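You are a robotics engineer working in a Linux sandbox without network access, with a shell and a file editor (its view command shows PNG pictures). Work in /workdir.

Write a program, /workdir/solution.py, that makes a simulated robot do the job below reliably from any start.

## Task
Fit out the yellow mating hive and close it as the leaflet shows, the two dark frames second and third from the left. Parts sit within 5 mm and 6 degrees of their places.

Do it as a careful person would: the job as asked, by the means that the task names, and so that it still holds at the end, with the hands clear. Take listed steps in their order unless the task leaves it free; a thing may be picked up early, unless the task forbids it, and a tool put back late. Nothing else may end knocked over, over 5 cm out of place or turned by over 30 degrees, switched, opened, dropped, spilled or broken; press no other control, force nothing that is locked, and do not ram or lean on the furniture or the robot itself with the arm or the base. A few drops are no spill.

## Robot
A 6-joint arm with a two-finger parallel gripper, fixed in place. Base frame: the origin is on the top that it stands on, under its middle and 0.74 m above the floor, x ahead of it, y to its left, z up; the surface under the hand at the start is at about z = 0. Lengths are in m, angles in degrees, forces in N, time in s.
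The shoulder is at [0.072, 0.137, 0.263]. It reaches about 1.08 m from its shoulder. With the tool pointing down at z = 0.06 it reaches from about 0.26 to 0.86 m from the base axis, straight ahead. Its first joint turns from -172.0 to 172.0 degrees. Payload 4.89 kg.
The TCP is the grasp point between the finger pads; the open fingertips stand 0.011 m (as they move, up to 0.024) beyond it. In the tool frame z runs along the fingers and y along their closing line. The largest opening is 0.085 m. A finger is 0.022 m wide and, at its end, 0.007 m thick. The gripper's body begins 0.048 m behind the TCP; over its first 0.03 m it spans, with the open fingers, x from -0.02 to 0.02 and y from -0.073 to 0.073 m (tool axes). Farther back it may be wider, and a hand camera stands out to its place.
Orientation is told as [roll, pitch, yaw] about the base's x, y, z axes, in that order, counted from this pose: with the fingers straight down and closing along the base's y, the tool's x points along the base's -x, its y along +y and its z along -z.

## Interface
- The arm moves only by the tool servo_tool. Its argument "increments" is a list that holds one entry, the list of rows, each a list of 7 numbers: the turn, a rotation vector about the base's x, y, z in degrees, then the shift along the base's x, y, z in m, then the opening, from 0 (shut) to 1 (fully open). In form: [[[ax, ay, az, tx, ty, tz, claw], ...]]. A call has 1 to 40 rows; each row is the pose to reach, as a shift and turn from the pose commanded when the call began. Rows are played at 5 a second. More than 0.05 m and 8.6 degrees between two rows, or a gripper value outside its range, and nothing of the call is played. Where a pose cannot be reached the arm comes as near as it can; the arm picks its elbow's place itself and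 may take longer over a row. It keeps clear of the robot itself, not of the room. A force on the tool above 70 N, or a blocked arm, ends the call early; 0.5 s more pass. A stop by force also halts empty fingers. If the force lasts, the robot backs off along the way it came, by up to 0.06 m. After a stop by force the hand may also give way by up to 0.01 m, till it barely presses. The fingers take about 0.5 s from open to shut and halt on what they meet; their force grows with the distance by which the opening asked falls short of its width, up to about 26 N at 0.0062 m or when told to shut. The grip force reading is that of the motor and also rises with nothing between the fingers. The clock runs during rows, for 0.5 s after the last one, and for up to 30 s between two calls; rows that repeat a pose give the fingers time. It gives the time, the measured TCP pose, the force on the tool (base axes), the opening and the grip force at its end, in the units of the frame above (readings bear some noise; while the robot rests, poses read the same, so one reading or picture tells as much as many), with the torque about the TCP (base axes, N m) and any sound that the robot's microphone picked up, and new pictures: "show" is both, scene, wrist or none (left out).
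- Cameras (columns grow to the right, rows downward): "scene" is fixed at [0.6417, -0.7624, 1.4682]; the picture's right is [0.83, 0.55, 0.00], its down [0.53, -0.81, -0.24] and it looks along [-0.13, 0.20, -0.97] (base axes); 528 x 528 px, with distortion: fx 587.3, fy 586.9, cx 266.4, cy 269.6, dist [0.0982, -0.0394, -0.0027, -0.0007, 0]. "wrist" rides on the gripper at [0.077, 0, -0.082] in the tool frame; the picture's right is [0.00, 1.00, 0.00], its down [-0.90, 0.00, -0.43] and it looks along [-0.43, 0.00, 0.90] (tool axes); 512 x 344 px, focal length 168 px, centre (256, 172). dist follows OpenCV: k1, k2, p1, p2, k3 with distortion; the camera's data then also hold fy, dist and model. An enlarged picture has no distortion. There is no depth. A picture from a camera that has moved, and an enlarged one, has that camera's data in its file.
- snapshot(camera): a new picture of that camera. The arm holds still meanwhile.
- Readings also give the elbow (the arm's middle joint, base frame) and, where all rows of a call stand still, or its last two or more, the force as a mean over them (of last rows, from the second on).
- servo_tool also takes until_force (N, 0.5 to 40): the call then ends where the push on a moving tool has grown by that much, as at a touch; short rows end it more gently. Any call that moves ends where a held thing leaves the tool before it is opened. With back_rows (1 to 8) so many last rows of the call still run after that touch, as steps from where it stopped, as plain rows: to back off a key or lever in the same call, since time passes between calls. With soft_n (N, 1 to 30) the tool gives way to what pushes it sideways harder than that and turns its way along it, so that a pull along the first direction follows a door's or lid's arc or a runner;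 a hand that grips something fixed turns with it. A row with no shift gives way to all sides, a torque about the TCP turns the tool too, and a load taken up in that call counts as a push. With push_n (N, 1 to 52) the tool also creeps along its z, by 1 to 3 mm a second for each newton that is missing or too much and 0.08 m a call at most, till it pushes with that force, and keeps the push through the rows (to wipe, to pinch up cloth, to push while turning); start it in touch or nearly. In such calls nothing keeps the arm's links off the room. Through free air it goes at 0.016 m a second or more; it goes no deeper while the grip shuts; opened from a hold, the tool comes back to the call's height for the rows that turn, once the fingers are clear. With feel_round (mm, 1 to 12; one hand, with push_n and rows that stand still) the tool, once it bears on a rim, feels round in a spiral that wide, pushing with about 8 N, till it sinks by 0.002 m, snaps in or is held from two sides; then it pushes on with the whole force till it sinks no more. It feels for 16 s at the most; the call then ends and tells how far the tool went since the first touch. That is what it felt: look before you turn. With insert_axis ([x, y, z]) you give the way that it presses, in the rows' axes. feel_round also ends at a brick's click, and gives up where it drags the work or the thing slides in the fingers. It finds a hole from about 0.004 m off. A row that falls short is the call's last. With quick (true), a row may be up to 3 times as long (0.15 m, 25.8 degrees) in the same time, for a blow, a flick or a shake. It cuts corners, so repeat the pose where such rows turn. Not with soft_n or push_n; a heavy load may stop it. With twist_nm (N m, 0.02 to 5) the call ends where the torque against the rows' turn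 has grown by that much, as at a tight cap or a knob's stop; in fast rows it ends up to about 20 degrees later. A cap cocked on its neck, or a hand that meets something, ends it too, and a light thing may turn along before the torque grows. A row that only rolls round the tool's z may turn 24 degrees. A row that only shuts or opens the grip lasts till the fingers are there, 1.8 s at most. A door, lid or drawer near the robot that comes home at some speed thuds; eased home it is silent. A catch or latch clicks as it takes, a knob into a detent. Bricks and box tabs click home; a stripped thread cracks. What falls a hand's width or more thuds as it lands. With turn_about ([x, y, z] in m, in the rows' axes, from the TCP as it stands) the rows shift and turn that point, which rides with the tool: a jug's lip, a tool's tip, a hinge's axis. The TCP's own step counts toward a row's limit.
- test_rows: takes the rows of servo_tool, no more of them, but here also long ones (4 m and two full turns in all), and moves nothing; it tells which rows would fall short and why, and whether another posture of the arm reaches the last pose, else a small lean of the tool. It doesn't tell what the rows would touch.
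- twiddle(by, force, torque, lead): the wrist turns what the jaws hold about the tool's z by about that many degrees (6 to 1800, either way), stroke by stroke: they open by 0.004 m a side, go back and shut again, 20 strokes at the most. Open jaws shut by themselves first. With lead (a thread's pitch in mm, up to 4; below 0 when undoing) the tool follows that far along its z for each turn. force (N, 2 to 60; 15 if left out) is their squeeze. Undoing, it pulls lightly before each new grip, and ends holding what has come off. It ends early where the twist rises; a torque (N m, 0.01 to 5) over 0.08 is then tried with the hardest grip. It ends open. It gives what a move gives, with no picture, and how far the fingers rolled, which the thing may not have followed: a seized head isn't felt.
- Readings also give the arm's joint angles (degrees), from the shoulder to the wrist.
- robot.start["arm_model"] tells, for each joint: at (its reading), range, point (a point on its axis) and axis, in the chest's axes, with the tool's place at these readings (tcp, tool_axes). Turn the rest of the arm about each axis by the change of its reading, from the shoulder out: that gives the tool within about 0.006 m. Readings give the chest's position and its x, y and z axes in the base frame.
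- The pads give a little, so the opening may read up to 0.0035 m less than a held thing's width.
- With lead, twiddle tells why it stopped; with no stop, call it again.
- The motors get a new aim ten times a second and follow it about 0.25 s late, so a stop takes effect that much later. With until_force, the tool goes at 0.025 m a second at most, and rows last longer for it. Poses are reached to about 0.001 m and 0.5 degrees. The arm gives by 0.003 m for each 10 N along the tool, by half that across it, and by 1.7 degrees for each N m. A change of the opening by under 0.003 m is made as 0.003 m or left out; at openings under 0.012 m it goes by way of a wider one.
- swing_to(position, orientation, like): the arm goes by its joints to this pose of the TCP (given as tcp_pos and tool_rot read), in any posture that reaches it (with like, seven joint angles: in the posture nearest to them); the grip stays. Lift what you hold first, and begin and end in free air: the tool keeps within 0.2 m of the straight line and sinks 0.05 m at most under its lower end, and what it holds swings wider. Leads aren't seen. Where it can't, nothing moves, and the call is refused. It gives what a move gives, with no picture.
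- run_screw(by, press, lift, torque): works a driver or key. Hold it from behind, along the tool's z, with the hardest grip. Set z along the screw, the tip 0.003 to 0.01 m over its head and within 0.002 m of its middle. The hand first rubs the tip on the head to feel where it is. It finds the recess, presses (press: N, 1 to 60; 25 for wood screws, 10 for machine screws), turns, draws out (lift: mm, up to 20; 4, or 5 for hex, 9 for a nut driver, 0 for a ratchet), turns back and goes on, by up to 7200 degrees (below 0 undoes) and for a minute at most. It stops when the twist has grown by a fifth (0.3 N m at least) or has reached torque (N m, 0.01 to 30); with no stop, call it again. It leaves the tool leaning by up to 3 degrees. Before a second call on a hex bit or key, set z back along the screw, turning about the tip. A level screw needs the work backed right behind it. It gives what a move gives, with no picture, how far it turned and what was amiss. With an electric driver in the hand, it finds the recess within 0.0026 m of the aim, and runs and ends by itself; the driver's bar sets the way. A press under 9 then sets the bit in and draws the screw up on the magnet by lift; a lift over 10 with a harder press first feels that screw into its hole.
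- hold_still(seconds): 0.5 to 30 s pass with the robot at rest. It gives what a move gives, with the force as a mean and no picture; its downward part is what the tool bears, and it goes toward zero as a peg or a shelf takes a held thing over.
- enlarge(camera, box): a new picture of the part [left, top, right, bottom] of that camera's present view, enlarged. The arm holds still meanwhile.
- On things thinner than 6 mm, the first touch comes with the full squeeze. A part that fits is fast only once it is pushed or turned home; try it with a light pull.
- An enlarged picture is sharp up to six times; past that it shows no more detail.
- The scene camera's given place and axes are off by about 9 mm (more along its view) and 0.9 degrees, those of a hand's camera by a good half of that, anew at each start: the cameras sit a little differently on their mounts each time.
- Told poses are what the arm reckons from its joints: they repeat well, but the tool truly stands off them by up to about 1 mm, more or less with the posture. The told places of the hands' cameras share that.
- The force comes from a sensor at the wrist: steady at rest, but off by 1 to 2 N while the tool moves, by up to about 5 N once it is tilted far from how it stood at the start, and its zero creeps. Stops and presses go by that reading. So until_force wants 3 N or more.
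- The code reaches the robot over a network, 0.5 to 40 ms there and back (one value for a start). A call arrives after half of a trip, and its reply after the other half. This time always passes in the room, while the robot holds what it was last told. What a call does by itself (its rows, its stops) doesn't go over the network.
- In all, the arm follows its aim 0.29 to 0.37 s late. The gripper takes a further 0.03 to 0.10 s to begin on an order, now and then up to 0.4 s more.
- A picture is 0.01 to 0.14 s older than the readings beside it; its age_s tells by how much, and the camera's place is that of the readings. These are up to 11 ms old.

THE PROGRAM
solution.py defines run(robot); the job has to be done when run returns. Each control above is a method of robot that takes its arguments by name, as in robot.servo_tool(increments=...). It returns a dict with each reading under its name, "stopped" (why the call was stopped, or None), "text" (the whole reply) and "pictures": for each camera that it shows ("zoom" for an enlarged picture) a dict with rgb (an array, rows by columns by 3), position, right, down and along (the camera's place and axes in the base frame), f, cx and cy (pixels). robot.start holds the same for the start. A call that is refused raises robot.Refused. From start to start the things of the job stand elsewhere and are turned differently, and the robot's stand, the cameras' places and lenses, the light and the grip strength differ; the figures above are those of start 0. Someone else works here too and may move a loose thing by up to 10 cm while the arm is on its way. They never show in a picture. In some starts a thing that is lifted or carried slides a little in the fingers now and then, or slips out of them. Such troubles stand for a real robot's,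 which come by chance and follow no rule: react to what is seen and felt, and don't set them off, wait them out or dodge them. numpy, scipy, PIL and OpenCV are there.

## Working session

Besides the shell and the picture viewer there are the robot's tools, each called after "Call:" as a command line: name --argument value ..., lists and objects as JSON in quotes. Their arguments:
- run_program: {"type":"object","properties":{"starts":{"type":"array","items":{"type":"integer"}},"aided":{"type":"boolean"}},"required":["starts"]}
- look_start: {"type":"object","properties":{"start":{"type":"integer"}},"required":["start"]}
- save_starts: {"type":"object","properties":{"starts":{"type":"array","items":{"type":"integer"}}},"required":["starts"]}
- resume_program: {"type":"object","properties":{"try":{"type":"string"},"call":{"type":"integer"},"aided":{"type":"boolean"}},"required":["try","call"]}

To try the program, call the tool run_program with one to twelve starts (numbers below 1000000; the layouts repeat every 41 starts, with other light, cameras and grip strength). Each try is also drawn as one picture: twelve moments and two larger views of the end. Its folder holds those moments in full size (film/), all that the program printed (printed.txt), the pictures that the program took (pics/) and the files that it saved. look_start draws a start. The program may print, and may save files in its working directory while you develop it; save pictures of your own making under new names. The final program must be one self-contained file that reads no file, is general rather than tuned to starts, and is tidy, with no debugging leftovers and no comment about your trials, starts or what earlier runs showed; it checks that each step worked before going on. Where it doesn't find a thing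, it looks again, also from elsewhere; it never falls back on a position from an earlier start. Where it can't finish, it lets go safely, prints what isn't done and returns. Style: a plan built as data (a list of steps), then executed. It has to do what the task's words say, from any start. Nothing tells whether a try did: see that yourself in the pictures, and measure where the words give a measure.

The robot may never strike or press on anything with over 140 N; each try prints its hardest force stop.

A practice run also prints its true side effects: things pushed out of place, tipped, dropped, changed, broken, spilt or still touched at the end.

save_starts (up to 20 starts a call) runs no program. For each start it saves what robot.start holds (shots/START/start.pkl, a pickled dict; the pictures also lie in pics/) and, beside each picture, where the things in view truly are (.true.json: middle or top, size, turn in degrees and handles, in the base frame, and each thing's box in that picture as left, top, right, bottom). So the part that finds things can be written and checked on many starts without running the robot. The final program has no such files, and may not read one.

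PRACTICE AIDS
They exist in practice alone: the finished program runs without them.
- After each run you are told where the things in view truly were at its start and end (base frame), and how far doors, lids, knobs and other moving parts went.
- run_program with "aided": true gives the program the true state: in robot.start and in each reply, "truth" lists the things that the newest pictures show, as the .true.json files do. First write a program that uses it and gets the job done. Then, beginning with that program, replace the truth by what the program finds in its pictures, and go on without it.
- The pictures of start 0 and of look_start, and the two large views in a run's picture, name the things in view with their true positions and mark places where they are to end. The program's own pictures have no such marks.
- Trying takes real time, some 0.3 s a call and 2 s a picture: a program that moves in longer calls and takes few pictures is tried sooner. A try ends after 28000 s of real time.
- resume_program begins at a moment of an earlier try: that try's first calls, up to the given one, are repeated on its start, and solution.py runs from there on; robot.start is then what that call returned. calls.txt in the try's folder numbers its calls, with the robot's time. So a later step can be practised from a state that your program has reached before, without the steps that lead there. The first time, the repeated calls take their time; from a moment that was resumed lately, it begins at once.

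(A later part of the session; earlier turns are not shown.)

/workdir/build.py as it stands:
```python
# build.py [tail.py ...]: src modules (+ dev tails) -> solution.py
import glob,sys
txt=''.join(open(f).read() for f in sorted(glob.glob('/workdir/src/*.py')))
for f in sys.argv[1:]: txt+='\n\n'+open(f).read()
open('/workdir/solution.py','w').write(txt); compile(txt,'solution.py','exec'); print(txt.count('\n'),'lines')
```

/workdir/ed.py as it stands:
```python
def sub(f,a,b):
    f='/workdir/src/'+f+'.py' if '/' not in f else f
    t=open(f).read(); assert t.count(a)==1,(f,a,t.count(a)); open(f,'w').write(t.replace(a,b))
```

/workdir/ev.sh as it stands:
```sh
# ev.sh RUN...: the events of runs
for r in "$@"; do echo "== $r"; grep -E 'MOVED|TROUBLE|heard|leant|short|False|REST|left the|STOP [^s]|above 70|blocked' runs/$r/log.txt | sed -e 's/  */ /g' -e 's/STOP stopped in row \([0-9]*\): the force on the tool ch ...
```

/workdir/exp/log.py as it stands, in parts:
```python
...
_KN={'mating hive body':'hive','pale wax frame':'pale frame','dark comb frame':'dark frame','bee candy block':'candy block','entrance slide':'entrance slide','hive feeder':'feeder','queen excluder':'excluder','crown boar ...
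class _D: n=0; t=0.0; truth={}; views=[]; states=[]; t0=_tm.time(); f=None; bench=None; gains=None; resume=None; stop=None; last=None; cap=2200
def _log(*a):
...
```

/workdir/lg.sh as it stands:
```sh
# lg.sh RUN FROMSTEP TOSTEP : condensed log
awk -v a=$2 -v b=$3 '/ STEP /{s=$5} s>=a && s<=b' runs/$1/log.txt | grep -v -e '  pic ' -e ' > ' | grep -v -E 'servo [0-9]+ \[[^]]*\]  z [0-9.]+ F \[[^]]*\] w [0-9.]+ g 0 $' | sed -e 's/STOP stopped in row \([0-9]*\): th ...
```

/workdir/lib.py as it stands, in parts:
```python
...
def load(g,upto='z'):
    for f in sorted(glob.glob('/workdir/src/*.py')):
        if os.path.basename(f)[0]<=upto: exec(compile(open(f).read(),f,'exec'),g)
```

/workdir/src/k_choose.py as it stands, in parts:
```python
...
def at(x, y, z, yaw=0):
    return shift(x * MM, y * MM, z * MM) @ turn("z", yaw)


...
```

```bash
cd /workdir && bash lg.sh 017_start24 14 20
```

```text
 269 0 43 STEP 14 put the cork in the big hole
 273 697 49 recognise cork [0, 1] True q [1.06] [832 405 18] err[-0.2 0.9 -0.6] dyaw 0.0 tilt 0.0/0.0 0s
 273 697 51 transfer cork to crown board final cost 0.8 lean 0,0 width 32.0 open 56.0 rise 30 drop 2 grip [-0.0 0.0 31.7] 2s
 276 705 56 recognise cork [2] True q [1.11] [831 405 18] err[-0.8 0.6 -0.6] dyaw 0.0 tilt 0.0/0.0 0s
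 277 709 59 servo 17 [-1 -0 -65] u4.0 z 39.7 F [0.7 0.5 -0.6] w 56.0 g 0 
 278 710 60 servo 3 [0 0 0] z 39.9 F [0.8 0.5 0.2] w 32.0 g 42 
 279 713 62 servo 8 [0 0 30] u12 z 70.2 F [0.6 0.5 -0.7] w 32.0 g 42 
 280 718 69 servo 25 [-304 -329 93] z 163.7 F [0.7 -0.3 0.0] w 32.0 g 41 
 282 718 71 load cork [3, 4] q [0.53 0.50] moved [-0.6 -0.4 1.4] [-0.1 -0.7 -0.0] err[0.0 0.5 -2.0] dyaw 0.0 tilt 0.8/1.0
 282 718 72 recognise hive [3, 4] True q [1.15] [611 41 60] err[0.3 1.6 1.5] dyaw 0.3 tilt 0.0/0.0 2s
 283 723 77 servo 7 [0 1 -8] u4.0 z 155.5 F [0.5 0.3 0.1] w 32.0 g 42 
 284 725 80 servo 6 [0 0 -6] u4.0 z 150.2 F [-0.6 -1.1 1.9] w 32.0 g 42 
 286 730 83 servo 14 [1 -1 65] u8 z 213.9 F [0.6 0.1 -0.5] w 36.5 g 0 
 287 730 83 sits_well cork True q [0.68] off [0.8] 0.0 err[-1.0 2.2 0.9] dyaw 0.0 tilt 0.1/0.0
 287 730 83 STEP 15 hang the queen cage in the small hole
 291 738 89 recognise queen cage [6, 7] True q [0.82] [780 401 37] err[0.4 1.7 -0.0] dyaw 0.0 tilt 0.7/0.0 0s
 291 738 92 transfer queen cage to crown board final cost 0.8 lean 0,0 width 22.0 open 46.0 rise 30 drop 2 grip [-0.0 0.0 70.5] 3s
 293 743 97 recognise queen cage [8] True q [0.80 0.72 0.72 0.06] [780 401 37] err[-0.0 1.8 0.1] dyaw 0.0 tilt 0.5/0.0 0s
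 294 748 99 servo 17 [0 0 -64] u4.0 z 79.2 F [0.9 0.4 -0.4] w 46.5 g 0 
 295 749 100 servo 3 [0 0 0] z 79.6 F [1.2 0.6 0.5] w 22.0 g 42 
 296 752 103 servo 8 [0 0 30] u12 z 109.2 F [0.0 0.1 -0.5] w 22.0 g 42 
 297 757 109 servo 24 [-137 -404 92] z 201.4 F [0.7 0.3 -0.9] w 22.0 g 42 
 299 757 110 load queen cage [9, 10] q [0.68] moved [-0.0 -0.4 0.7] [0.2 -1.2 0.0] err[0.7 1.0 0.2] dyaw 0.0 tilt 1.2/0.0
 299 757 119 recognise hive [9, 10] True q [0.79 0.80 0.79 0.35] [612 41 60] err[1.0 2.1 1.3] dyaw 0.3 tilt 0.0/0.0 10s
 300 772 134 servo 23 [1 -1 -46] u4.0 z 155.5 F [-0.1 0.0 0.0] w 21.5 g 41 
 301 774 136 servo 6 [-0 -0 -6] u4.0 z 149.4 F [-0.3 0.1 -0.2] w 21.5 g 42 
 303 779 139 servo 15 [-1 -1 65] u8 z 214.7 F [0.1 0.2 -1.3] w 26.0 g 0 
 304 779 140 sits_well queen cage True q [1.14] off [0.7] 0.0 err[0.8 2.2 -0.5] dyaw 0.0 tilt 0.2/0.0
 304 779 140 STEP 16 put the roof on
 308 786 145 recognise roof [12, 13] True q [1.20] [445 -265 37] err[1.0 1.1 -2.0] dyaw -0.1 tilt 0.4/0.0 0s
 308 786 146 transfer roof to hive final cost 0.1 lean 0,0 width 18.0 open 42.0 rise 30 drop 0 grip [-0.0 0.0 73.7] 0s
 310 789 149 recognise roof [14] True q [1.30] [445 -265 37] err[1.0 0.9 -2.0] dyaw -0.1 tilt 0.3/0.0 0s
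 311 794 152 servo 17 [0 0 -65] u4.0 z 79.3 F [0.1 0.4 0.2] w 42.0 g 0 
 312 795 154 servo 3 [0 0 0] z 79.5 F [-0.5 0.4 0.3] w 18.0 g 42 
 313 797 157 servo 8 [0 0 30] u12 z 109.7 F [0.5 -0.5 -4.2] w 18.0 g 41 
 314 803 164 servo 26 [77 176 175] z 284.9 F [0.5 0.0 -3.2] w 18.0 g 42 
 316 803 166 load roof [15, 16] q [0.64 0.64] moved [-0.2 0.3 -0.5] [0.1 -0.1 0.0] err[0.0 0.8 -1.3] dyaw 0.5 tilt 0.3/0.0
 316 803 167 recognise hive [15, 16] True q [1.13] [612 41 60] err[0.7 1.8 1.3] dyaw 0.7 tilt 0.1/0.0 1s
 317 808 172 servo 9 [79 114 -60] z 224.5 F [0.9 -0.4 -2.9] w 18.0 g 42 
 318 813 177 servo 22 [1 0 -49] u4.0 z 175.4 F [0.2 -1.0 -2.6] w 18.0 g 42 
 319 814 180 servo 9 [-1 1 -9] u4.0 z 171.5 F [0.4 -0.2 -2.8] w 18.0 g 42 TOUCH7
 321 820 184 servo 14 [-0 -0 65] u8 z 236.8 F [0.8 0.1 -1.4] w 22.5 g 0 
 322 820 184 sits_well roof True q [1.18] off [0.3] 0.3 err[-0.1 1.2 -3.6] dyaw -0.0 tilt 0.1/0.0
 322 820 184 STEP 17 put the leaflet back
 322 820 184 STEP 18 take the hand clear
```

View /workdir/runs/017_start24/film.png

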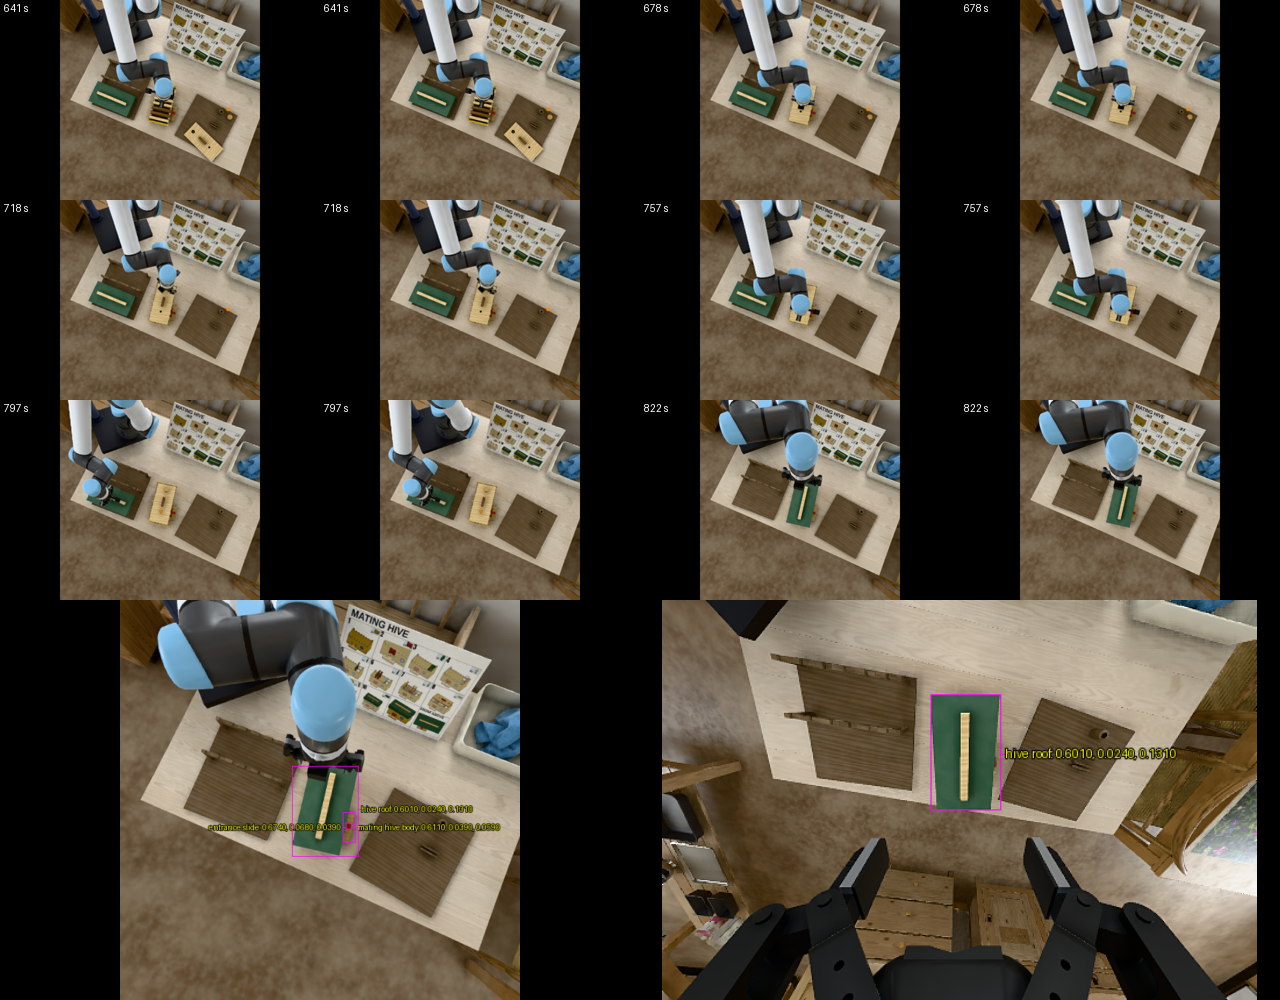

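```bash
cd /workdir && python - <<'E'
from ed import sub
sub('z_main','at(0, 0, 95), [(0, 0, 55)]','at(0, 0, 98.5), [(0, 0, 50)]')
E
sed -i 's/cap=2200/cap=4000/' exp/log.py; python build.py exp/log.py
```

```text
1792 lines
```

Call:
run_program --starts '[0,18,13,1]' --aided true

```text
start 0: the program ran to its end; ended at 527 s after 159 calls; force stops 0; side effects: none; picture: runs/018_start0/film.png
truly, at the start (base frame, m): mating hive body middle [0.46, -0.33, 0.059], turned 0.0 degrees; pale wax frame middle [0.035, -0.322, 0.06], turned -5.0 degrees; dark comb frame middle [0.215, -0.337, 0.06], turned -5.0 degrees; dark comb frame middle [0.08, -0.326, 0.06], turned -5.0 degrees; pale wax frame middle [0.17, -0.334, 0.06], turned -5.0 degrees; pale wax frame middle [0.26, -0.341, 0.06], turned -5.0 degrees; bee candy block middle [0.842, -0.551, 0.053], turned 50.0 degrees; bee candy block middle [0.85, -0.267, 0.053], turned 89.0 degrees; entrance slide middle [0.859, -0.48, 0.014], turned 33.0 degrees; hive feeder middle [0.665, -0.348, 0.056], turned -157.0 degrees; queen excluder middle [0.125, -0.33, 0.057], turned -5.0 degrees; crown board middle [0.643, -0.524, 0.019], turned -161.0 degrees; queen cage middle [0.745, -0.295, 0.037], turned 34.0 degrees; feed hole cork middle [0.915, -0.357, 0.019], turned 179.0 degrees; hive roof middle [0.132, -0.506, 0.039], turned -5.0 degrees; mating hive leaflet middle [0.421, 0.024, 0.133], turned -12.0 degrees
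truly, at the end (base frame, m): mating hive body middle [0.46, -0.33, 0.059], turned 0.0 degrees; pale wax frame middle [0.035, -0.322, 0.06], turned -5.0 degrees; dark comb frame middle [0.215, -0.337, 0.06], turned -5.0 degrees; dark comb frame middle [0.08, -0.326, 0.06], turned -5.0 degrees; pale wax frame middle [0.17, -0.334, 0.06], turned -5.0 degrees; pale wax frame middle [0.26, -0.341, 0.06], turned -5.0 degrees; bee candy block middle [0.842, -0.551, 0.053], turned 50.0 degrees; bee candy block middle [0.85, -0.267, 0.053], turned 90.0 degrees; entrance slide middle [0.51, -0.317, 0.028], turned 145.0 degrees; hive feeder middle [0.665, -0.348, 0.056], turned -157.0 degrees; queen excluder middle [0.125, -0.33, 0.057], turned -5.0 degrees; crown board middle [0.643, -0.524, 0.019], turned -161.0 degrees; queen cage middle [0.745, -0.295, 0.037], turned 34.0 degrees; feed hole cork middle [0.915, -0.357, 0.019], turned 179.0 degrees; hive roof middle [0.132, -0.506, 0.039], turned -5.0 degrees
Trying again: no way was found to take the entrance slide.
Trying again: no way was found to take the entrance slide.
Trying again: no way was found to take the entrance slide.
Trying again: no way was found to take the entrance slide.
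Trying again: no way was found to take the entrance slide.
Trying again: no way was found to take the entrance slide.
Trying again: no way was found to take the entrance slide.
Stopped: no way was found to take the entrance slide. Not done: put the entrance slide in its guides; stand the feeder at the right end; put a candy block in the feeder's front half; put a candy block in the feeder's back half; hang the excluder beside the feeder; hang a dark frame second from the left; hang a dark frame third from the left; hang a pale frame first from the left; hang a pale frame fourth from the left; hang a pale frame fifth from the left; lay the crown board on, its big hole over the feeder; put the cork in the big hole; hang the queen cage in the small hole; put the roof on.
calls 159 pics 66 robot s 527 real s 690

start 18: the program ran to its end; ended at 658 s after 257 calls; force stops 0; side effects: none; picture: runs/018_start18/film.png
truly, at the start (base frame, m): mating hive body middle [0.605, -0.1, 0.059], turned -85.0 degrees; pale wax frame middle [0.206, -0.329, 0.06], turned 44.0 degrees; dark comb frame middle [0.336, -0.204, 0.06], turned 44.0 degrees; dark comb frame middle [0.239, -0.298, 0.06], turned 44.0 degrees; pale wax frame middle [0.304, -0.235, 0.06], turned 44.0 degrees; pale wax frame middle [0.369, -0.173, 0.06], turned 44.0 degrees; bee candy block middle [0.771, 0.107, 0.053], turned -135.0 degrees; bee candy block middle [0.735, 0.192, 0.053], turned 94.0 degrees; entrance slide middle [0.786, 0.294, 0.014], turned 57.0 degrees; hive feeder middle [0.696, 0.093, 0.056], turned -119.0 degrees; queen excluder middle [0.271, -0.267, 0.057], turned 44.0 degrees; crown board middle [0.879, 0.076, 0.019], turned 45.0 degrees; queen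 cage middle [0.813, 0.231, 0.037], turned 160.0 degrees; feed hole cork middle [0.603, 0.249, 0.011], turned -3.0 degrees; hive roof middle [0.382, -0.403, 0.039], turned 53.0 degrees; mating hive leaflet middle [0.271, 0.237, 0.133], turned 56.0 degrees
truly, at the end (base frame, m): mating hive body middle [0.605, -0.1, 0.059], turned -85.0 degrees; pale wax frame middle [0.206, -0.329, 0.06], turned 44.0 degrees; dark comb frame middle [0.336, -0.204, 0.06], turned 44.0 degrees; dark comb frame middle [0.239, -0.298, 0.06], turned 44.0 degrees; pale wax frame middle [0.304, -0.235, 0.06], turned 44.0 degrees; pale wax frame middle [0.369, -0.173, 0.06], turned 44.0 degrees; bee candy block middle [0.655, -0.187, 0.063], turned -82.0 degrees; bee candy block middle [0.604, -0.191, 0.063], turned 95.0 degrees; entrance slide middle [0.543, -0.069, 0.038], turned -85.0 degrees; hive feeder middle [0.632, -0.189, 0.062], turned -86.0 degrees; queen excluder middle [0.271, -0.267, 0.057], turned 44.0 degrees; crown board middle [0.879, 0.076, 0.019], turned 45.0 degrees; queen cage middle [0.813, 0.231, 0.037], turned 160.0 degrees; feed hole cork middle [0.603, 0.249, 0.011], turned -3.0 degrees; hive roof middle [0.382, -0.403, 0.039], turned 53.0 degrees; mating hive leaflet middle [0.335, 0.172, 0.133], turned 78.0 degrees
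The shoulder has to ease past the leaflet.
Trying again: no way was found to take the excluder.
Trying again: no way was found to take the excluder.
Trying again: no way was found to take the excluder.
Trying again: no way was found to take the excluder.
Trying again: no way was found to take the excluder.
Trying again: no way was found to take the excluder.
Trying again: no way was found to take the excluder.
Trying again: no way was found to take the excluder.
Stopped: no way was found to take the excluder. Not done: hang the excluder beside the feeder; hang a dark frame second from the left; hang a dark frame third from the left; hang a pale frame first from the left; hang a pale frame fourth from the left; hang a pale frame fifth from the left; lay the crown board on, its big hole over the feeder; put the cork in the big hole; hang the queen cage in the small hole; put the roof on.
Stopped: the leaflet was not found. Not done: put the leaflet back; take the hand clear.
calls 257 pics 95 robot s 658 real s 769

start 13: the program ran to its end; ended at 861 s after 344 calls; force stops 0; side effects: none; picture: runs/018_start13/film.png
truly, at the start (base frame, m): mating hive body middle [0.691, -0.029, 0.059], turned 137.0 degrees; pale wax frame middle [0.278, -0.258, 0.06], turned 46.0 degrees; dark comb frame middle [0.402, -0.128, 0.06], turned 46.0 degrees; dark comb frame middle [0.309, -0.226, 0.06], turned 46.0 degrees; pale wax frame middle [0.371, -0.161, 0.06], turned 46.0 degrees; pale wax frame middle [0.433, -0.096, 0.06], turned 46.0 degrees; bee candy block middle [0.767, 0.273, 0.053], turned 45.0 degrees; bee candy block middle [0.714, 0.263, 0.053], turned 35.0 degrees; entrance slide middle [0.86, 0.283, 0.014], turned -45.0 degrees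; hive feeder middle [0.787, 0.166, 0.056], turned -144.0 degrees; queen excluder middle [0.34, -0.193, 0.057], turned 46.0 degrees; crown board middle [0.998, 0.199, 0.019], turned 35.0 degrees; queen cage middle [0.831, 0.231, 0.037], turned 88.0 degrees; feed hole cork middle [0.882, 0.405, 0.019], turned 90.0 degrees; hive roof middle [0.547, -0.247, 0.039], turned 55.0 degrees; frame board middle [0.42, -0.239, 0.049], turned 46.0 degrees
truly, at the end (base frame, m): mating hive body middle [0.691, -0.029, 0.059], turned 137.0 degrees; entrance slide middle [0.757, -0.009, 0.038], turned 137.0 degrees; crown board middle [0.678, -0.042, 0.124], turned 137.0 degrees; feed hole cork middle [0.611, 0.019, 0.124], turned 176.0 degrees; hive roof middle [0.678, -0.041, 0.131], turned 138.0 degrees
ALL DONE
calls 344 pics 121 robot s 861 real s 996

start 1: the program ran to its end; ended at 804 s after 261 calls; force stops 0; side effects: none; picture: runs/018_start1/film.png
truly, at the start (base frame, m): mating hive body middle [0.592, -0.002, 0.059], turned -82.0 degrees; pale wax frame middle [0.251, -0.289, 0.06], turned 47.0 degrees; dark comb frame middle [0.374, -0.158, 0.06], turned 47.0 degrees; dark comb frame middle [0.282, -0.256, 0.06], turned 47.0 degrees; pale wax frame middle [0.343, -0.191, 0.06], turned 47.0 degrees; pale wax frame middle [0.405, -0.126, 0.06], turned 47.0 degrees; bee candy block middle [0.814, 0.178, 0.053], turned 145.0 degrees; bee candy block middle [0.784, 0.087, 0.053], turned -168.0 degrees; entrance slide middle [0.864, 0.203, 0.017], turned -115.0 degrees; hive feeder middle [0.734, 0.164, 0.056], turned 47.0 degrees; queen excluder middle [0.313, -0.224, 0.057], turned 47.0 degrees; crown board middle [0.943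, 0.118, 0.019], turned 47.0 degrees; queen cage middle [0.803, 0.33, 0.037], turned 139.0 degrees; feed hole cork middle [0.661, 0.255, 0.011], turned -138.0 degrees; hive roof middle [0.413, -0.393, 0.039], turned -142.0 degrees; mating hive leaflet middle [0.295, 0.257, 0.133], turned 49.0 degrees
truly, at the end (base frame, m): mating hive body middle [0.592, -0.003, 0.059], turned -82.0 degrees; pale wax frame middle [0.251, -0.289, 0.06], turned 47.0 degrees; dark comb frame middle [0.374, -0.158, 0.06], turned 47.0 degrees; dark comb frame middle [0.282, -0.256, 0.06], turned 47.0 degrees; pale wax frame middle [0.343, -0.191, 0.06], turned 47.0 degrees; pale wax frame middle [0.405, -0.126, 0.06], turned 47.0 degrees; bee candy block middle [0.595, -0.095, 0.063], turned 95.0 degrees; bee candy block middle [0.652, -0.09, 0.063], turned 98.0 degrees; entrance slide middle [0.529, 0.023, 0.038], turned -82.0 degrees; hive feeder middle [0.622, -0.092, 0.062], turned 97.0 degrees; queen excluder middle [0.313, -0.224, 0.057], turned 47.0 degrees; crown board middle [0.943, 0.118, 0.019], turned 47.0 degrees; queen cage middle [0.803, 0.33, 0.037], turned 139.0 degrees; feed hole cork middle [0.661, 0.255, 0.011], turned -138.0 degrees; hive roof middle [0.413, -0.393, 0.039], turned -142.0 degrees
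Trying again: no free way was found for the arm.
Trying again: no way was found to take the candy block.
Trying again: no way was found to take the candy block.
Trying again: no way was found to take the candy block.
Trying again: no way was found to take the candy block.
Trying again: no way was found to take the candy block.
Trying again: no way was found to take the candy block.
Trying again: no way was found to take the candy block.
Stopped: no way was found to take the candy block. Not done: put a candy block in the feeder's back half; hang the excluder beside the feeder; hang a dark frame second from the left; hang a dark frame third from the left; hang a pale frame first from the left; hang a pale frame fourth from the left; hang a pale frame fifth from the left; lay the crown board on, its big hole over the feeder; put the cork in the big hole; hang the queen cage in the small hole; put the roof on.
calls 261 pics 93 robot s 804 real s 1089
```

```bash
cd /workdir && bash lg.sh 018_start0 0 3 | head -75
```

```text
 0 0 0 STEP 0 find the hive and its parts
 17 28 24 calibrate [8.0 1.9 4.3] [0.24 -0.02 -0.06] 
 17 28 42 recognise hive [0, 1, 2, 3, 4, 5, 6, 7] True q [0.03 1.02 1.01 0.72] [462 -326 59] err[2.2 4.3 0.2] dyaw 0.5 tilt 0.6/0.0 18s
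 17 28 43 calibrate [8.7 1.4 4.6] [-0.14 -0.21 0.25] err[-0.2 0.9 0.7] dyaw -0.1 tilt 0.6/0.0
 17 28 58 recognise leaflet [0, 1, 2, 3, 4, 5, 6, 7] True q [0.52 1.13 1.13 0.58] [422 25 132] err(old)[0.8 0.5 -0.6] dyaw -0.1 tilt 0.0/0.0 15s
 17 28 66 recognise basin [0, 1, 2, 3, 4, 5, 6, 7] True q [1.04 1.09 0.56 0.45] [898 68 49] 8s
 17 28 71 recognise roof [0, 1, 2, 3, 4, 5, 6, 7] True q [0.84 0.84 0.19 0.18] [130 -507 34] err[-2.2 -1.1 -4.7] dyaw -0.5 tilt 0.9/0.0 5s
 17 28 77 recognise crown board [0, 1, 2, 3, 4, 5, 6, 7] True q [1.12 1.12 1.12 0.77] [643 -527 16] err[-0.0 -2.8 -3.4] dyaw -0.2 tilt 2.0/0.0 5s
 17 28 81 recognise parts board [0, 1, 2, 3, 4, 5, 6, 7] True q [0.84 0.85 0.83 0.71] [775 -420 27] 4s
 17 28 83 recognise feeder [0, 1, 2, 3, 4, 5, 6, 7] True q [1.11 1.14] [665 -346 49] err[-0.5 2.1 -6.7] dyaw -1.1 tilt 5.4/0.0 2s
 17 28 86 recognise candy block [0, 1, 2, 3, 4, 5, 6, 7] True q [1.17 1.30 1.29 1.26] [852 -268 49] err[2.0 -0.9 -3.8] dyaw 0.9 tilt 0.7/0.0 3s
 17 28 89 recognise candy block [0, 1, 2, 3, 4, 5, 6, 7] True q [1.17 1.29 1.26 1.24] [843 -552 49] err[0.8 -1.3 -3.7] dyaw 2.0 tilt 0.9/0.0 3s
 17 28 95 recognise queen cage [0, 1, 2, 3, 4, 5, 6, 7] True q [1.07 0.99 0.52 0.44] [745 -294 36] err[0.5 0.9 -0.6] dyaw 0.0 tilt 4.5/0.0 6s
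 17 28 107 recognise entrance slide [0, 1, 2, 3, 4, 5, 6, 7] True q [1.14 1.13 1.12 1.11] [858 -474 21] err[-1.0 6.0 7.4] dyaw 4.1 tilt 40.8/54.0 12s
 17 28 112 recognise cork [0, 1, 2, 3, 4, 5, 6, 7] True q [1.00 1.02 0.28 0.24] [918 -359 15] err[3.4 -2.2 -4.1] dyaw 0.0 tilt 4.1/0.0 5s
 17 28 114 recognise excluder [0, 1, 2, 3, 4, 5, 6, 7] True q [0.84 0.85 0.14 0.11] [120 -332 54] err[-5.2 -1.8 -3.4] dyaw -1.5 tilt 3.5/0.0 2s
 17 28 118 STEP 1 make room for the arm
 21 62 142 recognise leaflet [8, 9] True q [1.07] [420 23 132] err[-0.7 -1.0 -0.6] dyaw -0.1 tilt 0.0/0.0 0s
 23 70 148 servo 16 [-7 -31 -56] u4.0 z 259.8 F [-0.2 0.6 1.1] w 40.3 g 0 
 24 72 150 servo 3 [0 0 0] z 259.7 F [-0.1 1.3 0.8] w 2.7 g 22 
 25 73 152 servo 4 [0 0 10] z 269.7 F [-0.1 0.6 -2.3] w 2.7 g 22 
 26 78 157 servo 17 [10 -3 0] u5.0 z 269.6 F [-0.2 0.9 -1.9] w 2.7 g 22 
 27 79 160 servo 6 [0 0 -10] z 260.5 F [0.0 1.1 -0.2] w 2.7 g 22 
 29 85 163 servo 15 [13 30 56] u8 z 315.8 F [-0.1 0.3 0.1] w 39.9 g 0 
 33 92 170 recognise leaflet [10, 11] True q [1.11] [422 25 133] err[1.0 1.0 0.4] dyaw 0.4 tilt 0.2/0.0 0s
 33 92 170 STEP 2 take stock
 41 106 184 recognise hive [12, 13, 14, 15] True q [1.29] [461 -329 59] err[0.8 1.1 0.2] dyaw -0.1 tilt 0.3/0.0 1s
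 41 106 186 calibrate [8.4 1.3 4.9] [-0.25 -0.06 0.22] err[1.0 1.1 1.0] dyaw -0.0 tilt 0.3/0.0
 47 120 197 recognise crown board [16, 17, 18] True q [1.23] [644 -524 19] err[0.6 0.3 -0.1] dyaw -0.1 tilt 1.2/0.0 0s
 47 120 197 recognise parts board [16, 17, 18] True q [1.32] [776 -419 27] 0s
 47 120 197 recognise feeder [16, 17, 18] True q [1.08] [666 -347 55] err[0.8 0.8 -0.8] dyaw -0.4 tilt 0.1/0.0 0s
 47 120 197 recognise candy block [16, 17, 18] True q [1.15] [851 -266 52] err[1.1 1.2 -0.8] dyaw -0.2 tilt 0.3/0.0 0s
 47 120 197 recognise candy block [16, 17, 18] True q [1.30] [843 -551 52] err[1.2 0.2 -0.9] dyaw 0.1 tilt 0.3/0.0 0s
 47 120 197 recognise queen cage [16, 17, 18] True q [0.98] [746 -294 38] err[0.9 0.8 0.7] dyaw 0.0 tilt 0.8/0.0 0s
 47 120 197 recognise entrance slide [16, 17, 18] True q [1.29] [859 -479 16] err[-0.5 1.4 1.9] dyaw -2.8 tilt 52.2/54.0 0s
 47 120 197 recognise cork [16, 17, 18] True q [1.10] [917 -357 18] err[1.9 0.4 -0.9] dyaw 0.0 tilt 4.8/0.0 0s
 54 139 213 recognise roof [19, 20, 21] True q [1.06] [133 -505 38] err[1.1 0.7 -1.4] dyaw 0.1 tilt 0.3/0.0 0s
 54 139 213 recognise excluder [19, 20, 21] True q [1.25] [125 -329 57] err[-0.2 1.3 0.0] dyaw 0.5 tilt 1.1/0.0 0s
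 54 139 216 recognise pale frame [19, 20, 21] True q [1.32 1.35 1.35 1.33] [262 -339 60] err[1.8 1.7 0.4] dyaw 0.0 tilt 2.3/0.0 1s
 54 139 217 recognise pale frame [19, 20, 21] True q [1.32 1.35 1.33 0.97] [169 -333 61] err[-0.9 1.3 0.5] dyaw -0.1 tilt 2.6/0.0 1s
 54 139 218 recognise pale frame [19, 20, 21] True q [1.34 1.50 1.35 0.97] [36 -322 60] err[0.5 0.2 -0.0] dyaw 1.0 tilt 0.6/0.0 1s
 54 139 219 recognise dark frame [19, 20, 21] True q [1.09 1.10 0.99 0.99] [81 -325 59] err[0.8 0.6 -0.5] dyaw 0.0 tilt 0.2/0.0 1s
 54 139 220 recognise dark frame [19, 20, 21] True q [1.09 1.12 0.99 0.99] [216 -336 61] err[0.6 0.7 0.6] dyaw -0.2 tilt 0.6/0.0 1s
 54 139 221 STEP 3 put the entrance slide in its guides
 60 162 238 recognise entrance slide [22, 23, 24] True q [0.94] [859 -479 14] err[0.3 1.1 -0.3] dyaw -0.3 tilt 54.6/54.0 0s
 60 162 239 transfer entrance slide to hive REST cost 5.6 lean 5,60 width 50.0 open 74.0 rise 30 drop 12 grip [-0.0 9.9 47.1] 1s
 63 173 247 recognise entrance slide [25] True q [1.25] [860 -479 14] err[1.1 1.1 -0.4] dyaw -0.3 tilt 54.3/54.0 0s
 64 177 249 servo 17 [3 -5 -65] u4.0 z 45.1 F [0.4 0.3 0.6] w 73.9 g 0 
 65 179 251 servo 3 [0 0 0] z 45.6 F [0.0 0.4 0.7] w 50.0 g 26 
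 66 181 254 servo 8 [0 0 30] u12 z 75.0 F [0.1 -0.3 -0.8] w 50.0 g 26 
 67 189 264 servo 37 [-255 130 131] z 206.9 F [2.2 0.7 -1.3] w 50.0 g 26 
 68 194 269 servo 17 [-73 73 -42] z 164.9 F [3.2 1.3 -1.5] w 50.0 g 26 
 70 194 270 load entrance slide [26, 27] q [0.80] moved [0.0 -0.1 0.0] [-0.4 0.1 -0.3] err[0.3 1.4 -0.9] dyaw -0.3 tilt 1.0/1.0
 70 194 270 recognise hive [26, 27] True q [1.31] [460 -329 60] err[-0.1 1.4 1.2] dyaw -0.3 tilt 0.2/0.0 0s
 71 198 276 servo 20 [-1 4 -28] u4.0 z 137.1 F [3.3 1.5 -2.1] w 50.0 g 25 
 72 201 279 servo 7 [1 0 -6] u4.0 z 130.6 F [3.4 1.2 -2.1] w 50.0 g 26 
 74 206 283 servo 14 [0 -56 33] u8 z 163.2 F [3.9 1.5 -1.9] w 54.8 g 0 
 80 217 296 recognise entrance slide [28, 29, 30] True q [0.00 1.06 1.05 0.99] [511 -316 27] err[0.8 0.7 -1.1] dyaw -1.0 tilt 90.4/90.0 2s
 86 230 307 recognise entrance slide [31, 32, 33] True q [0.90] [511 -316 27] err[0.9 1.2 -1.1] dyaw -0.7 tilt 89.2/90.0 0s
 86 230 330 TROUBLE no way was found to take the entrance slide
 91 261 351 recognise hive [34, 35] True q [1.56] [461 -329 60] err[1.1 1.2 1.1] dyaw 0.0 tilt 0.1/0.0 0s
 97 272 359 recognise entrance slide [36, 37, 38] True q [0.84] [511 -316 27] err[0.6 1.1 -0.7] dyaw -0.6 tilt 90.3/90.0 0s
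 97 272 383 TROUBLE no way was found to take the entrance slide
 102 304 405 recognise hive [39, 40] True q [1.62] [461 -329 60] err[0.9 1.0 1.3] dyaw 0.0 tilt 0.1/0.0 0s
 108 316 416 recognise entrance slide [41, 42, 43] True q [0.88] [511 -316 28] err[1.2 1.0 0.1] dyaw -0.2 tilt 88.2/90.0 0s
 108 316 440 TROUBLE no way was found to take the entrance slide
 113 348 462 recognise hive [44, 45] True q [1.37] [461 -329 60] err[0.8 1.2 1.5] dyaw -0.0 tilt 0.1/0.0 0s
 119 359 472 recognise entrance slide [46, 47, 48] True q [0.83] [511 -316 28] err[1.3 1.0 -0.2] dyaw -0.3 tilt 88.3/90.0 0s
 119 359 496 TROUBLE no way was found to take the entrance slide
 124 390 516 recognise hive [49, 50] True q [1.65] [461 -329 60] err[1.4 1.0 1.5] dyaw -0.0 tilt 0.1/0.0 0s
 131 404 527 recognise entrance slide [51, 52, 53] True q [0.85] [511 -316 28] err[0.7 0.9 0.1] dyaw -0.8 tilt 90.3/90.0 0s
 131 404 552 TROUBLE no way was found to take the entrance slide
 136 436 572 recognise hive [54, 55] True q [1.12] [461 -329 60] err[0.9 0.6 1.5] dyaw -0.0 tilt 0.1/0.0 0s
 142 447 580 recognise entrance slide [56, 57, 58] True q [1.12] [511 -316 27] err[1.1 1.1 -1.3] dyaw -0.6 tilt 89.5/90.0 0s
 142 447 610 TROUBLE no way was found to take the entrance slide
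```

```bash
cd /workdir && bash ev.sh 018_start13; bash lg.sh 018_start18 0 2 | head -70
```

```text
== 018_start13
 48 136 211 transfer entrance slide to hive REST cost 4.2 lean 23,30 width 50.0 open 58.0 rise 60 drop 0 grip [-0.0 4.7 59.3] 2s
 286 736 857 sits_well cork False q [0.56] off [2.0] 6.5 err[-1.3 -1.8 -1.4] dyaw 0.0 tilt 6.4/24.0
 0 0 0 STEP 0 find the hive and its parts
 17 28 25 calibrate [2.6 3.1 -4.5] [0.13 0.22 0.05] 
 17 28 44 recognise hive [0, 1, 2, 3, 4, 5, 6, 7] True q [0.99 0.98 0.98 0.90] [604 -99 60] err[-1.3 0.9 0.8] dyaw -0.0 tilt 0.2/0.0 19s
 17 28 46 calibrate [1.8 2.9 -4.4] [-0.03 0.56 -0.05] err[1.7 0.8 0.9] dyaw 0.2 tilt 0.2/0.0
 17 28 60 recognise leaflet [0, 1, 2, 3, 4, 5, 6, 7] True q [1.15 1.15 1.15 1.15] [272 237 132] err(old)[1.3 -0.0 -1.2] dyaw -0.2 tilt 0.2/0.0 14s
 17 28 66 recognise basin [0, 1, 2, 3, 4, 5, 6, 7] True q [0.98 1.06 0.94 0.62] [556 576 49] 6s
 17 28 72 recognise roof [0, 1, 2, 3, 4, 5, 6, 7] True q [0.86 0.87 0.18 0.18] [384 -410 32] err[2.1 -7.0 -6.8] dyaw 0.1 tilt 0.9/0.0 6s
 17 28 77 recognise crown board [0, 1, 2, 3, 4, 5, 6, 7] True q [0.95 0.96 0.66 0.34] [882 76 18] err[2.9 -0.0 -0.7] dyaw 0.4 tilt 2.1/0.0 5s
 17 28 81 recognise parts board [0, 1, 2, 3, 4, 5, 6, 7] True q [1.03 1.04 1.04 0.68] [812 145 27] 5s
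 17 28 83 recognise feeder [0, 1, 2, 3, 4, 5, 6, 7] True q [1.14 1.12] [698 93 52] err[1.8 -0.1 -4.5] dyaw -1.1 tilt 1.6/0.0 2s
 17 28 87 recognise candy block [0, 1, 2, 3, 4, 5, 6, 7] True q [1.39 1.40 1.40 1.39] [737 192 52] err[1.6 0.1 -1.3] dyaw -0.5 tilt 0.1/0.0 3s
 17 28 90 recognise candy block [0, 1, 2, 3, 4, 5, 6, 7] True q [1.39 1.40 1.39 1.18] [772 109 55] err[0.6 2.3 1.7] dyaw 1.0 tilt 1.1/0.0 3s
 17 28 96 recognise queen cage [0, 1, 2, 3, 4, 5, 6, 7] True q [0.95 0.95 0.51 0.43] [816 231 37] err[2.8 -0.2 -0.3] dyaw 0.0 tilt 4.3/0.0 5s
 17 28 108 recognise entrance slide [0, 1, 2, 3, 4, 5, 6, 7] True q [1.21 1.24 1.24 1.24] [786 295 15] err[-0.4 1.4 0.8] dyaw -1.1 tilt 56.5/54.0 12s
 17 28 113 recognise cork [0, 1, 2, 3, 4, 5, 6, 7] True q [1.20 1.19 0.34 0.30] [604 250 14] err[0.8 0.8 3.3] dyaw 0.0 tilt 0.0/0.0 5s
 17 28 115 recognise excluder [0, 1, 2, 3, 4, 5, 6, 7] False q [0.51 0.51 0.17 0.16] None 2s
 17 28 118 recognise excluder [0, 1, 2, 3, 4, 5, 6, 7] False q [0.52 0.51 0.49 0.44] None 3s
 17 28 118 STEP 1 make room for the arm
 20 64 143 servo 29 [-271 -128 -32] z 504.5 F [-0.4 1.0 -0.4] w 85.2 g 0 out of reach, approached as far as the arm can: row 21 (row 21: the arm would meet the robot's body; short by 0.025 m
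 21 64 144 recognise leaflet [8, 9] True q [1.21] [273 238 132] err(old)[1.9 0.7 -1.0] dyaw -0.2 tilt 0.2/0.0 0s
 22 67 148 servo 12 [182 -132 -189] z 481.5 F [-0.7 0.1 -0.1] w 40.8 g 0 out of reach, approached as far as the arm can: row 3 (row 3: the arm would meet the robot's body; short by 0.031 m a
 23 68 149 servo 40 [98 -78 -120] u4.0 z 479.5 F [-0.9 0.6 0.3] w 40.8 g 0 out of reach, approached as far as the arm can: row 2 (row 2: the arm would meet the robot's body; short by 0.006 m
 24 70 150 servo 35 [83 -66 -102] u4.0 z 477.7 F [-0.3 0.0 -0.1] w 40.8 g 0 out of reach, approached as far as the arm can: row 2 (row 2: the arm would meet the robot's body; short by 0.006 
 25 71 152 servo 3 [0 0 0] z 477.7 F [0.0 0.3 0.0] w 0.0 g 27 
 27 76 156 servo 15 [-13 1 64] u8 z 541.3 F [-0.1 0.2 -0.6] w 40.0 g 0 
 31 83 162 recognise leaflet [10, 11] True q [1.06] [272 237 132] err[0.9 0.4 -0.7] dyaw -0.2 tilt 0.1/0.0 0s
 32 88 167 servo 21 [-205 48 -116] z 332.5 F [-0.3 -1.1 -0.7] w 40.0 g 0 out of reach, approached as far as the arm can: row 16 (row 16: the arm would meet the robot's body; short by 0.007 m
 33 90 168 servo 34 [-9 -21 -73] u4.0 z 331.6 F [-0.3 -1.3 -0.9] w 40.0 g 0 out of reach, approached as far as the arm can: row 2 (row 2: the arm would meet the robot's body; short by 0.003 
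 34 91 170 servo 3 [0 0 0] z 331.6 F [-0.1 -0.7 -0.9] w 0.0 g 34 
 36 94 172 servo 14 [-17 20 59] u8 z 331.5 F [-0.1 -0.9 -0.8] w 40.0 g 0 out of reach, approached as far as the arm can: row 1 (row 1: the arm would meet the robot's body; short by 0.005 m a
 40 100 178 recognise leaflet [12, 13] True q [1.02] [272 238 133] err[0.9 0.7 -0.4] dyaw -0.2 tilt 0.1/0.0 0s
 41 106 184 servo 21 [-203 48 -117] z 331.6 F [-0.3 -1.1 -0.5] w 40.0 g 0 out of reach, approached as far as the arm can: row 16 (row 16: the arm would meet the robot's body; short by 0.004 
 42 107 185 servo 31 [-6 -21 -72] u4.0 z 330.5 F [-0.3 -0.5 -0.8] w 40.0 g 0 out of reach, approached as far as the arm can: row 2 (row 2: the arm would meet the robot's body; short by 0.004
 43 108 187 servo 3 [0 0 0] z 330.5 F [-0.3 -0.7 -0.6] w 0.0 g 34 
 45 111 189 servo 14 [-17 21 59] u8 z 331.2 F [-0.8 -1.2 -0.8] w 40.0 g 0 out of reach, approached as far as the arm can: row 1 (row 1: the arm would meet the robot's body; short by 0.004 m 
 49 117 195 recognise leaflet [14, 15] True q [1.10] [272 237 133] err[0.9 0.5 -0.2] dyaw -0.2 tilt 0.1/0.0 0s
 58 166 240 MOVED leaflet [65 -68 0] yaw 56.0 79.0 tilt 0 since 49
 60 170 245 recognise leaflet [16, 17] True q [0.27 1.17 1.15 1.12] [337 170 133] err[1.4 1.0 -0.3] dyaw 0.2 tilt 0.1/0.0 2s
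 64 179 253 recognise leaflet [18, 19] True q [1.24] [338 170 133] err[1.6 0.8 -0.2] dyaw 0.3 tilt 0.1/0.0 0s
 64 179 253 STEP 2 take stock
 72 195 267 recognise hive [20, 21, 22, 23] True q [1.48] [606 -99 61] err[0.9 1.1 1.5] dyaw -0.3 tilt 0.1/0.0 1s
 72 195 269 calibrate [2.0 2.8 -4.2] [0.02 0.52 0.02] err[0.9 1.2 1.2] dyaw -0.4 tilt 0.1/0.0
 78 209 282 recognise crown board [24, 25, 26] True q [1.16] [880 76 19] err[1.1 0.3 0.4] dyaw -0.1 tilt 0.9/0.0 0s
 78 209 282 recognise parts board [24, 25, 26] True q [1.48] [810 145 27] 0s
 78 209 282 recognise feeder [24, 25, 26] True q [1.07] [697 94 56] err[0.5 1.1 -0.2] dyaw 0.1 tilt 0.2/0.0 0s
 78 209 282 recognise candy block [24, 25, 26] True q [1.34] [736 192 53] err[0.6 0.4 -0.4] dyaw 0.1 tilt 0.5/0.0 0s
 78 209 282 recognise candy block [24, 25, 26] True q [1.34] [772 107 52] err[1.2 0.5 -0.5] dyaw -0.0 tilt 0.1/0.0 0s
 78 209 282 recognise queen cage [24, 25, 26] True q [0.95] [814 231 38] err[1.2 0.3 0.8] dyaw 0.0 tilt 0.7/0.0 0s
 78 209 282 recognise entrance slide [24, 25, 26] True q [1.21] [786 295 15] err[0.3 1.3 1.1] dyaw -0.1 tilt 54.2/54.0 0s
 78 209 282 recognise cork [24, 25, 26] True q [1.02] [603 250 10] err[0.4 0.8 -0.5] dyaw 0.0 tilt 0.5/0.0 0s
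 84 222 293 recognise roof [27, 28, 29] True q [1.10] [383 -403 38] err[0.6 0.2 -1.2] dyaw -0.1 tilt 0.3/0.0 0s
 84 222 294 recognise excluder [27, 28, 29] True q [1.15 1.13 0.29 0.25] [271 -266 57] err[0.1 1.2 -0.0] dyaw -0.8 tilt 1.3/0.0 1s
 84 222 297 recognise pale frame [27, 28, 29] True q [0.78 1.58 1.51 0.79] [305 -234 60] err[1.2 0.8 0.0] dyaw -0.4 tilt 1.1/0.0 1s
 84 222 298 recognise pale frame [27, 28, 29] True q [0.78 1.77 1.76 0.79] [206 -331 59] err[-0.3 -1.8 -0.7] dyaw 2.2 tilt 2.0/0.0 1s
 84 222 299 recognise pale frame [27, 28, 29] True q [0.78 1.77 1.76 0.82] [306 -234 60] err[1.5 1.3 0.1] dyaw -0.5 tilt 1.9/0.0 1s
 84 222 300 recognise dark frame [27, 28, 29] True q [1.04 1.29 0.80 0.63] [338 -204 60] err[1.9 0.4 -0.5] dyaw -0.9 tilt 0.6/0.0 1s
 84 222 301 recognise dark frame [27, 28, 29] True q [1.36 0.80 0.63 0.58] [240 -297 59] err[0.7 0.6 -0.6] dyaw -0.4 tilt 0.3/0.0 1s
```

```bash
cd /workdir && grep -E 'out of reach' runs/018_start*/log.txt | sed -e 's/.*018_//' -e 's/log.txt://' -e 's/  */ /g' -e 's/out of reach, approached as far as the arm can//' | awk 'NR<=2 || !/^start18\/ *[2-4][0-9] /' | cut -c1-330 | head -12; python - <<'E'
import pickle,numpy as np
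L=pickle.load(open('runs/018_start18/log.pkl','rb'))[0]
for i in (7,8,9,10,11,12): print(i,np.round(L[i]['state']['joints']),np.round(L[i]['state']['tool'][:3,3]*1e3))
E
bash lg.sh 018_start1 3 6 | cut -c1-150 | grep -v -E 'servo (3|8) ' | head -48
```

```text
start1/ 25 66 144 servo 28 [-270 -128 -32] z 498.0 F [0.0 0.1 1.0] w 85.3 g 0 : row 21 (row 21: the arm would meet the robot's body; short by 0.026 m and 3.0 degrees)
start1/ 35 92 170 servo 7 [-104 -37 109] z 408.8 F [-0.6 -0.5 1.7] w 40.0 g 0 : row 5 (row 5: the arm would meet the robot's body; short by 0.012 m and 2.0 degrees)
start18/ 250 644 745 servo 18 [-63 56 -29] z 317.7 F [-1.3 -1.0 -0.7] w 39.2 g 0 : row 16 (row 16: the arm would meet the robot's body; short by 0.006 m and 8.0 degrees)
start18/ 254 652 754 servo 32 [-60 90 -1] {'until_force': 5.0} z 270.3 F [-1.0 -0.8 -3.7] w 2.8 g 38 : row 3 (row 3: the arm would meet the robot's body; short by 0.003 m and 1.0 degrees)
start18/ 257 658 759 servo 14 [-32 6 56] {'until_force': 8} z 262.4 F [-1.0 -0.6 -1.1] w 40.0 g 0 : row 2 (row 2: the arm would meet the robot's body; short by 0.005 m and 0.0 degrees)
7 [31. 14. 65. 59. 90.  1.] [417. 372. 486.]
8 [30.  8. 80. 60. 93. 18.] [364. 322. 436.]
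9 [ 82. -12.  93.  83.  98. -36.] [ 20. 417. 504.]
10 [ 64. -12. 102.  77. 115. -37.] [188. 330. 436.]
11 [  13.   -3.   93.   72.   86. -167.] [406. 237. 432.]
12 [ 64. -12. 102.  77. 115. -37.] [187. 329. 436.]
 59 140 223 STEP 3 put the entrance slide in its guides
 66 161 239 recognise entrance slide [22, 23, 24] True q [1.27] [863 205 17] err[-0.9 2.2 0.2] dyaw -0.5 tilt 58.5/59.0 0s
 66 161 249 transfer entrance slide to None REST cost 2.1 lean 10,3 width 50.0 open 64.0 rise 110 drop 0 grip [-0.0 12.5 36.6] 10s
 68 174 258 recognise entrance slide [25] True q [1.19] [863 205 17] err[-0.5 1.9 0.2] dyaw -0.2 tilt 58.4/59.0 0s
 69 178 261 servo 17 [4 12 -64] u4.0 z 44.6 F [0.3 0.0 -0.1] w 64.0 g 0 
 71 186 270 servo 27 [0 0 110] u12 z 154.9 F [0.4 -0.3 -0.4] w 50.0 g 33 
 72 192 279 servo 29 [-309 18 -95] z 59.6 F [0.2 -0.1 0.6] w 50.0 g 34 
 73 192 279 load entrance slide [26] q [0.76] moved [-1.4 -1.0 0.2] [-0.1 -0.3 0.2] err[-2.0 1.4 -0.0] dyaw -0.2 tilt 56.5/57.0
 74 195 282 servo 11 [2 0 -19] u4.0 z 41.0 F [0.1 0.1 0.5] w 50.0 g 33 
 75 197 285 servo 9 [-0 -0 -9] u4.0 z 35.9 F [0.0 -0.2 1.4] w 50.0 g 34 TOUCH8
 77 202 288 servo 14 [-4 -4 65] u8 z 100.4 F [0.3 -0.1 0.5] w 54.8 g 0 
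 84 214 299 recognise entrance slide [27, 28, 29] True q [1.07] [561 220 7] err[-0.2 1.3 0.7] dyaw -0.0 tilt 53.7/54.0 0s
 84 214 302 transfer entrance slide to hive final cost 5.4 lean 63,10 width 15.0 open 29.0 rise 30 drop 0 grip [0.0 -21.3 61.5] 4s
 86 221 308 recognise entrance slide [30] True q [1.25] [561 221 6] err[0.4 2.1 0.5] dyaw 0.1 tilt 53.7/54.0 0s
 87 226 311 servo 17 [-40 -40 -30] u4.0 z 21.6 F [-3.6 -0.4 -0.2] w 28.9 g 0 
 89 229 316 TROUBLE no free way was found for the arm
 91 232 320 load entrance slide [31] q [0.81] moved [-0.4 1.1 1.4] [-0.1 0.1 -0.1] err[-1.0 1.3 -1.4] dyaw 0.2 tilt 54.1/55.0
 92 241 329 servo 40 [1 -0 -91] u4.0 z 30.9 F [-3.2 -0.1 -0.7] w 15.9 g 34 
 93 242 331 servo 1 [0 0 0] u4.0 z 30.9 F [-3.4 -0.4 -1.0] w 15.9 g 34 
 94 244 333 servo 6 [0 0 -6] u4.0 z 25.7 F [-3.2 -0.6 -0.6] w 15.9 g 34 
 96 248 336 servo 14 [41 42 29] u8 z 54.3 F [-3.9 -0.9 -0.3] w 20.0 g 0 
 100 255 342 recognise hive [32, 33] True q [1.16] [592 0 60] err[0.4 2.1 1.5] dyaw 0.1 tilt 0.2/0.0 0s
 106 267 351 recognise entrance slide [34, 35, 36] True q [0.99] [559 219 7] err[-1.7 1.5 1.1] dyaw 0.7 tilt 55.0/54.0 0s
 106 267 354 transfer entrance slide to hive final cost 6.4 lean 55,0 width 15.0 open 29.0 rise 30 drop 15 grip [-0.0 -18.0 64.7] 4s
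 108 275 360 recognise entrance slide [37] True q [1.11] [560 219 7] err[-0.6 2.4 0.7] dyaw 0.7 tilt 54.5/54.0 0s
 109 279 362 servo 17 [-37 -36 -37] u4.0 z 27.3 F [-2.7 -0.1 -0.3] w 28.9 g 0 
 112 291 374 servo 36 [-30 -170 150] z 206.3 F [-0.4 0.0 -0.1] w 15.9 g 33 
 113 295 379 servo 18 [-40 -50 -81] z 125.5 F [-0.1 -0.2 0.5] w 15.9 g 34 
 115 295 380 load entrance slide [38, 39] q [0.62 0.63] moved [-1.0 -0.4 2.1] [0.1 0.5 -0.2] err[-0.4 1.2 -0.4] dyaw 0.3 tilt 0.7/1.0
 115 295 381 recognise hive [38, 39] True q [1.13] [591 -0 61] err[-1.2 1.6 1.9] dyaw 0.1 tilt 0.2/0.0 0s
 116 300 386 servo 16 [10 1 -24] u4.0 z 102.7 F [-0.2 -0.1 0.5] w 15.9 g 33 
 117 302 389 servo 7 [0 0 -7] u4.0 z 95.7 F [0.1 -0.4 0.3] w 15.9 g 34 
 119 307 392 servo 14 [0 0 65] u8 z 160.2 F [-0.1 -0.3 0.0] w 20.0 g 0 
 120 307 393 sits_well entrance slide True q [1.10] off [1.1] 0.2 err[-0.9 1.2 1.0] dyaw -0.1 tilt 0.2/3.0
 120 307 393 STEP 4 stand the feeder at the right end
 124 313 399 recognise feeder [41, 42] True q [0.97] [734 165 56] err[-0.4 1.4 -0.1] dyaw -0.1 tilt 0.2/0.0 0s
 124 313 399 transfer feeder to hive final cost 0.2 lean 0,0 width 10.0 open 34.0 rise 30 drop 0 grip [-0.0 0.0 98.8] 0s
 126 318 403 recognise feeder [43] True q [0.85] [734 165 56] err[0.3 1.4 -0.0] dyaw -0.3 tilt 0.2/0.0 0s
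 127 322 406 servo 17 [0 1 -65] u4.0 z 106.6 F [0.0 -0.3 0.6] w 34.0 g 0 
 130 330 417 servo 18 [-112 -254 94] z 230.9 F [0.1 0.1 0.2] w 10.0 g 34 
 132 330 419 load feeder [44, 45] q [0.55 0.56] moved [-0.7 0.9 -0.1] [-0.1 -0.3 0.0] err[-0.2 2.3 0.2] dyaw -0.2 tilt 0.6/0.0
 132 330 419 recognise hive [44, 45] True q [0.83] [592 0 61] err[0.4 2.0 1.7] dyaw 0.1 tilt 0.2/0.0 0s
 133 340 430 servo 40 [3 1 -91] u4.0 z 139.9 F [-0.3 -0.5 -0.2] w 10.0 g 34 
 134 343 433 servo 10 [0 0 -21] u4.0 z 118.6 F [-0.1 -0.1 -0.5] w 10.0 g 34 
 135 345 436 servo 9 [0 -0 -9] u4.0 z 113.1 F [0.1 -0.2 0.9] w 10.0 g 34 TOUCH7
 137 350 440 servo 14 [-0 1 65] u8 z 177.7 F [0.1 -0.1 0.2] w 14.0 g 0 
 138 350 440 sits_well feeder True q [0.70] off [1.3] 0.0 err[-0.8 2.3 -0.1] dyaw 0.2 tilt 0.2/0.0
 138 350 440 STEP 5 put a candy block in the feeder's front half
```

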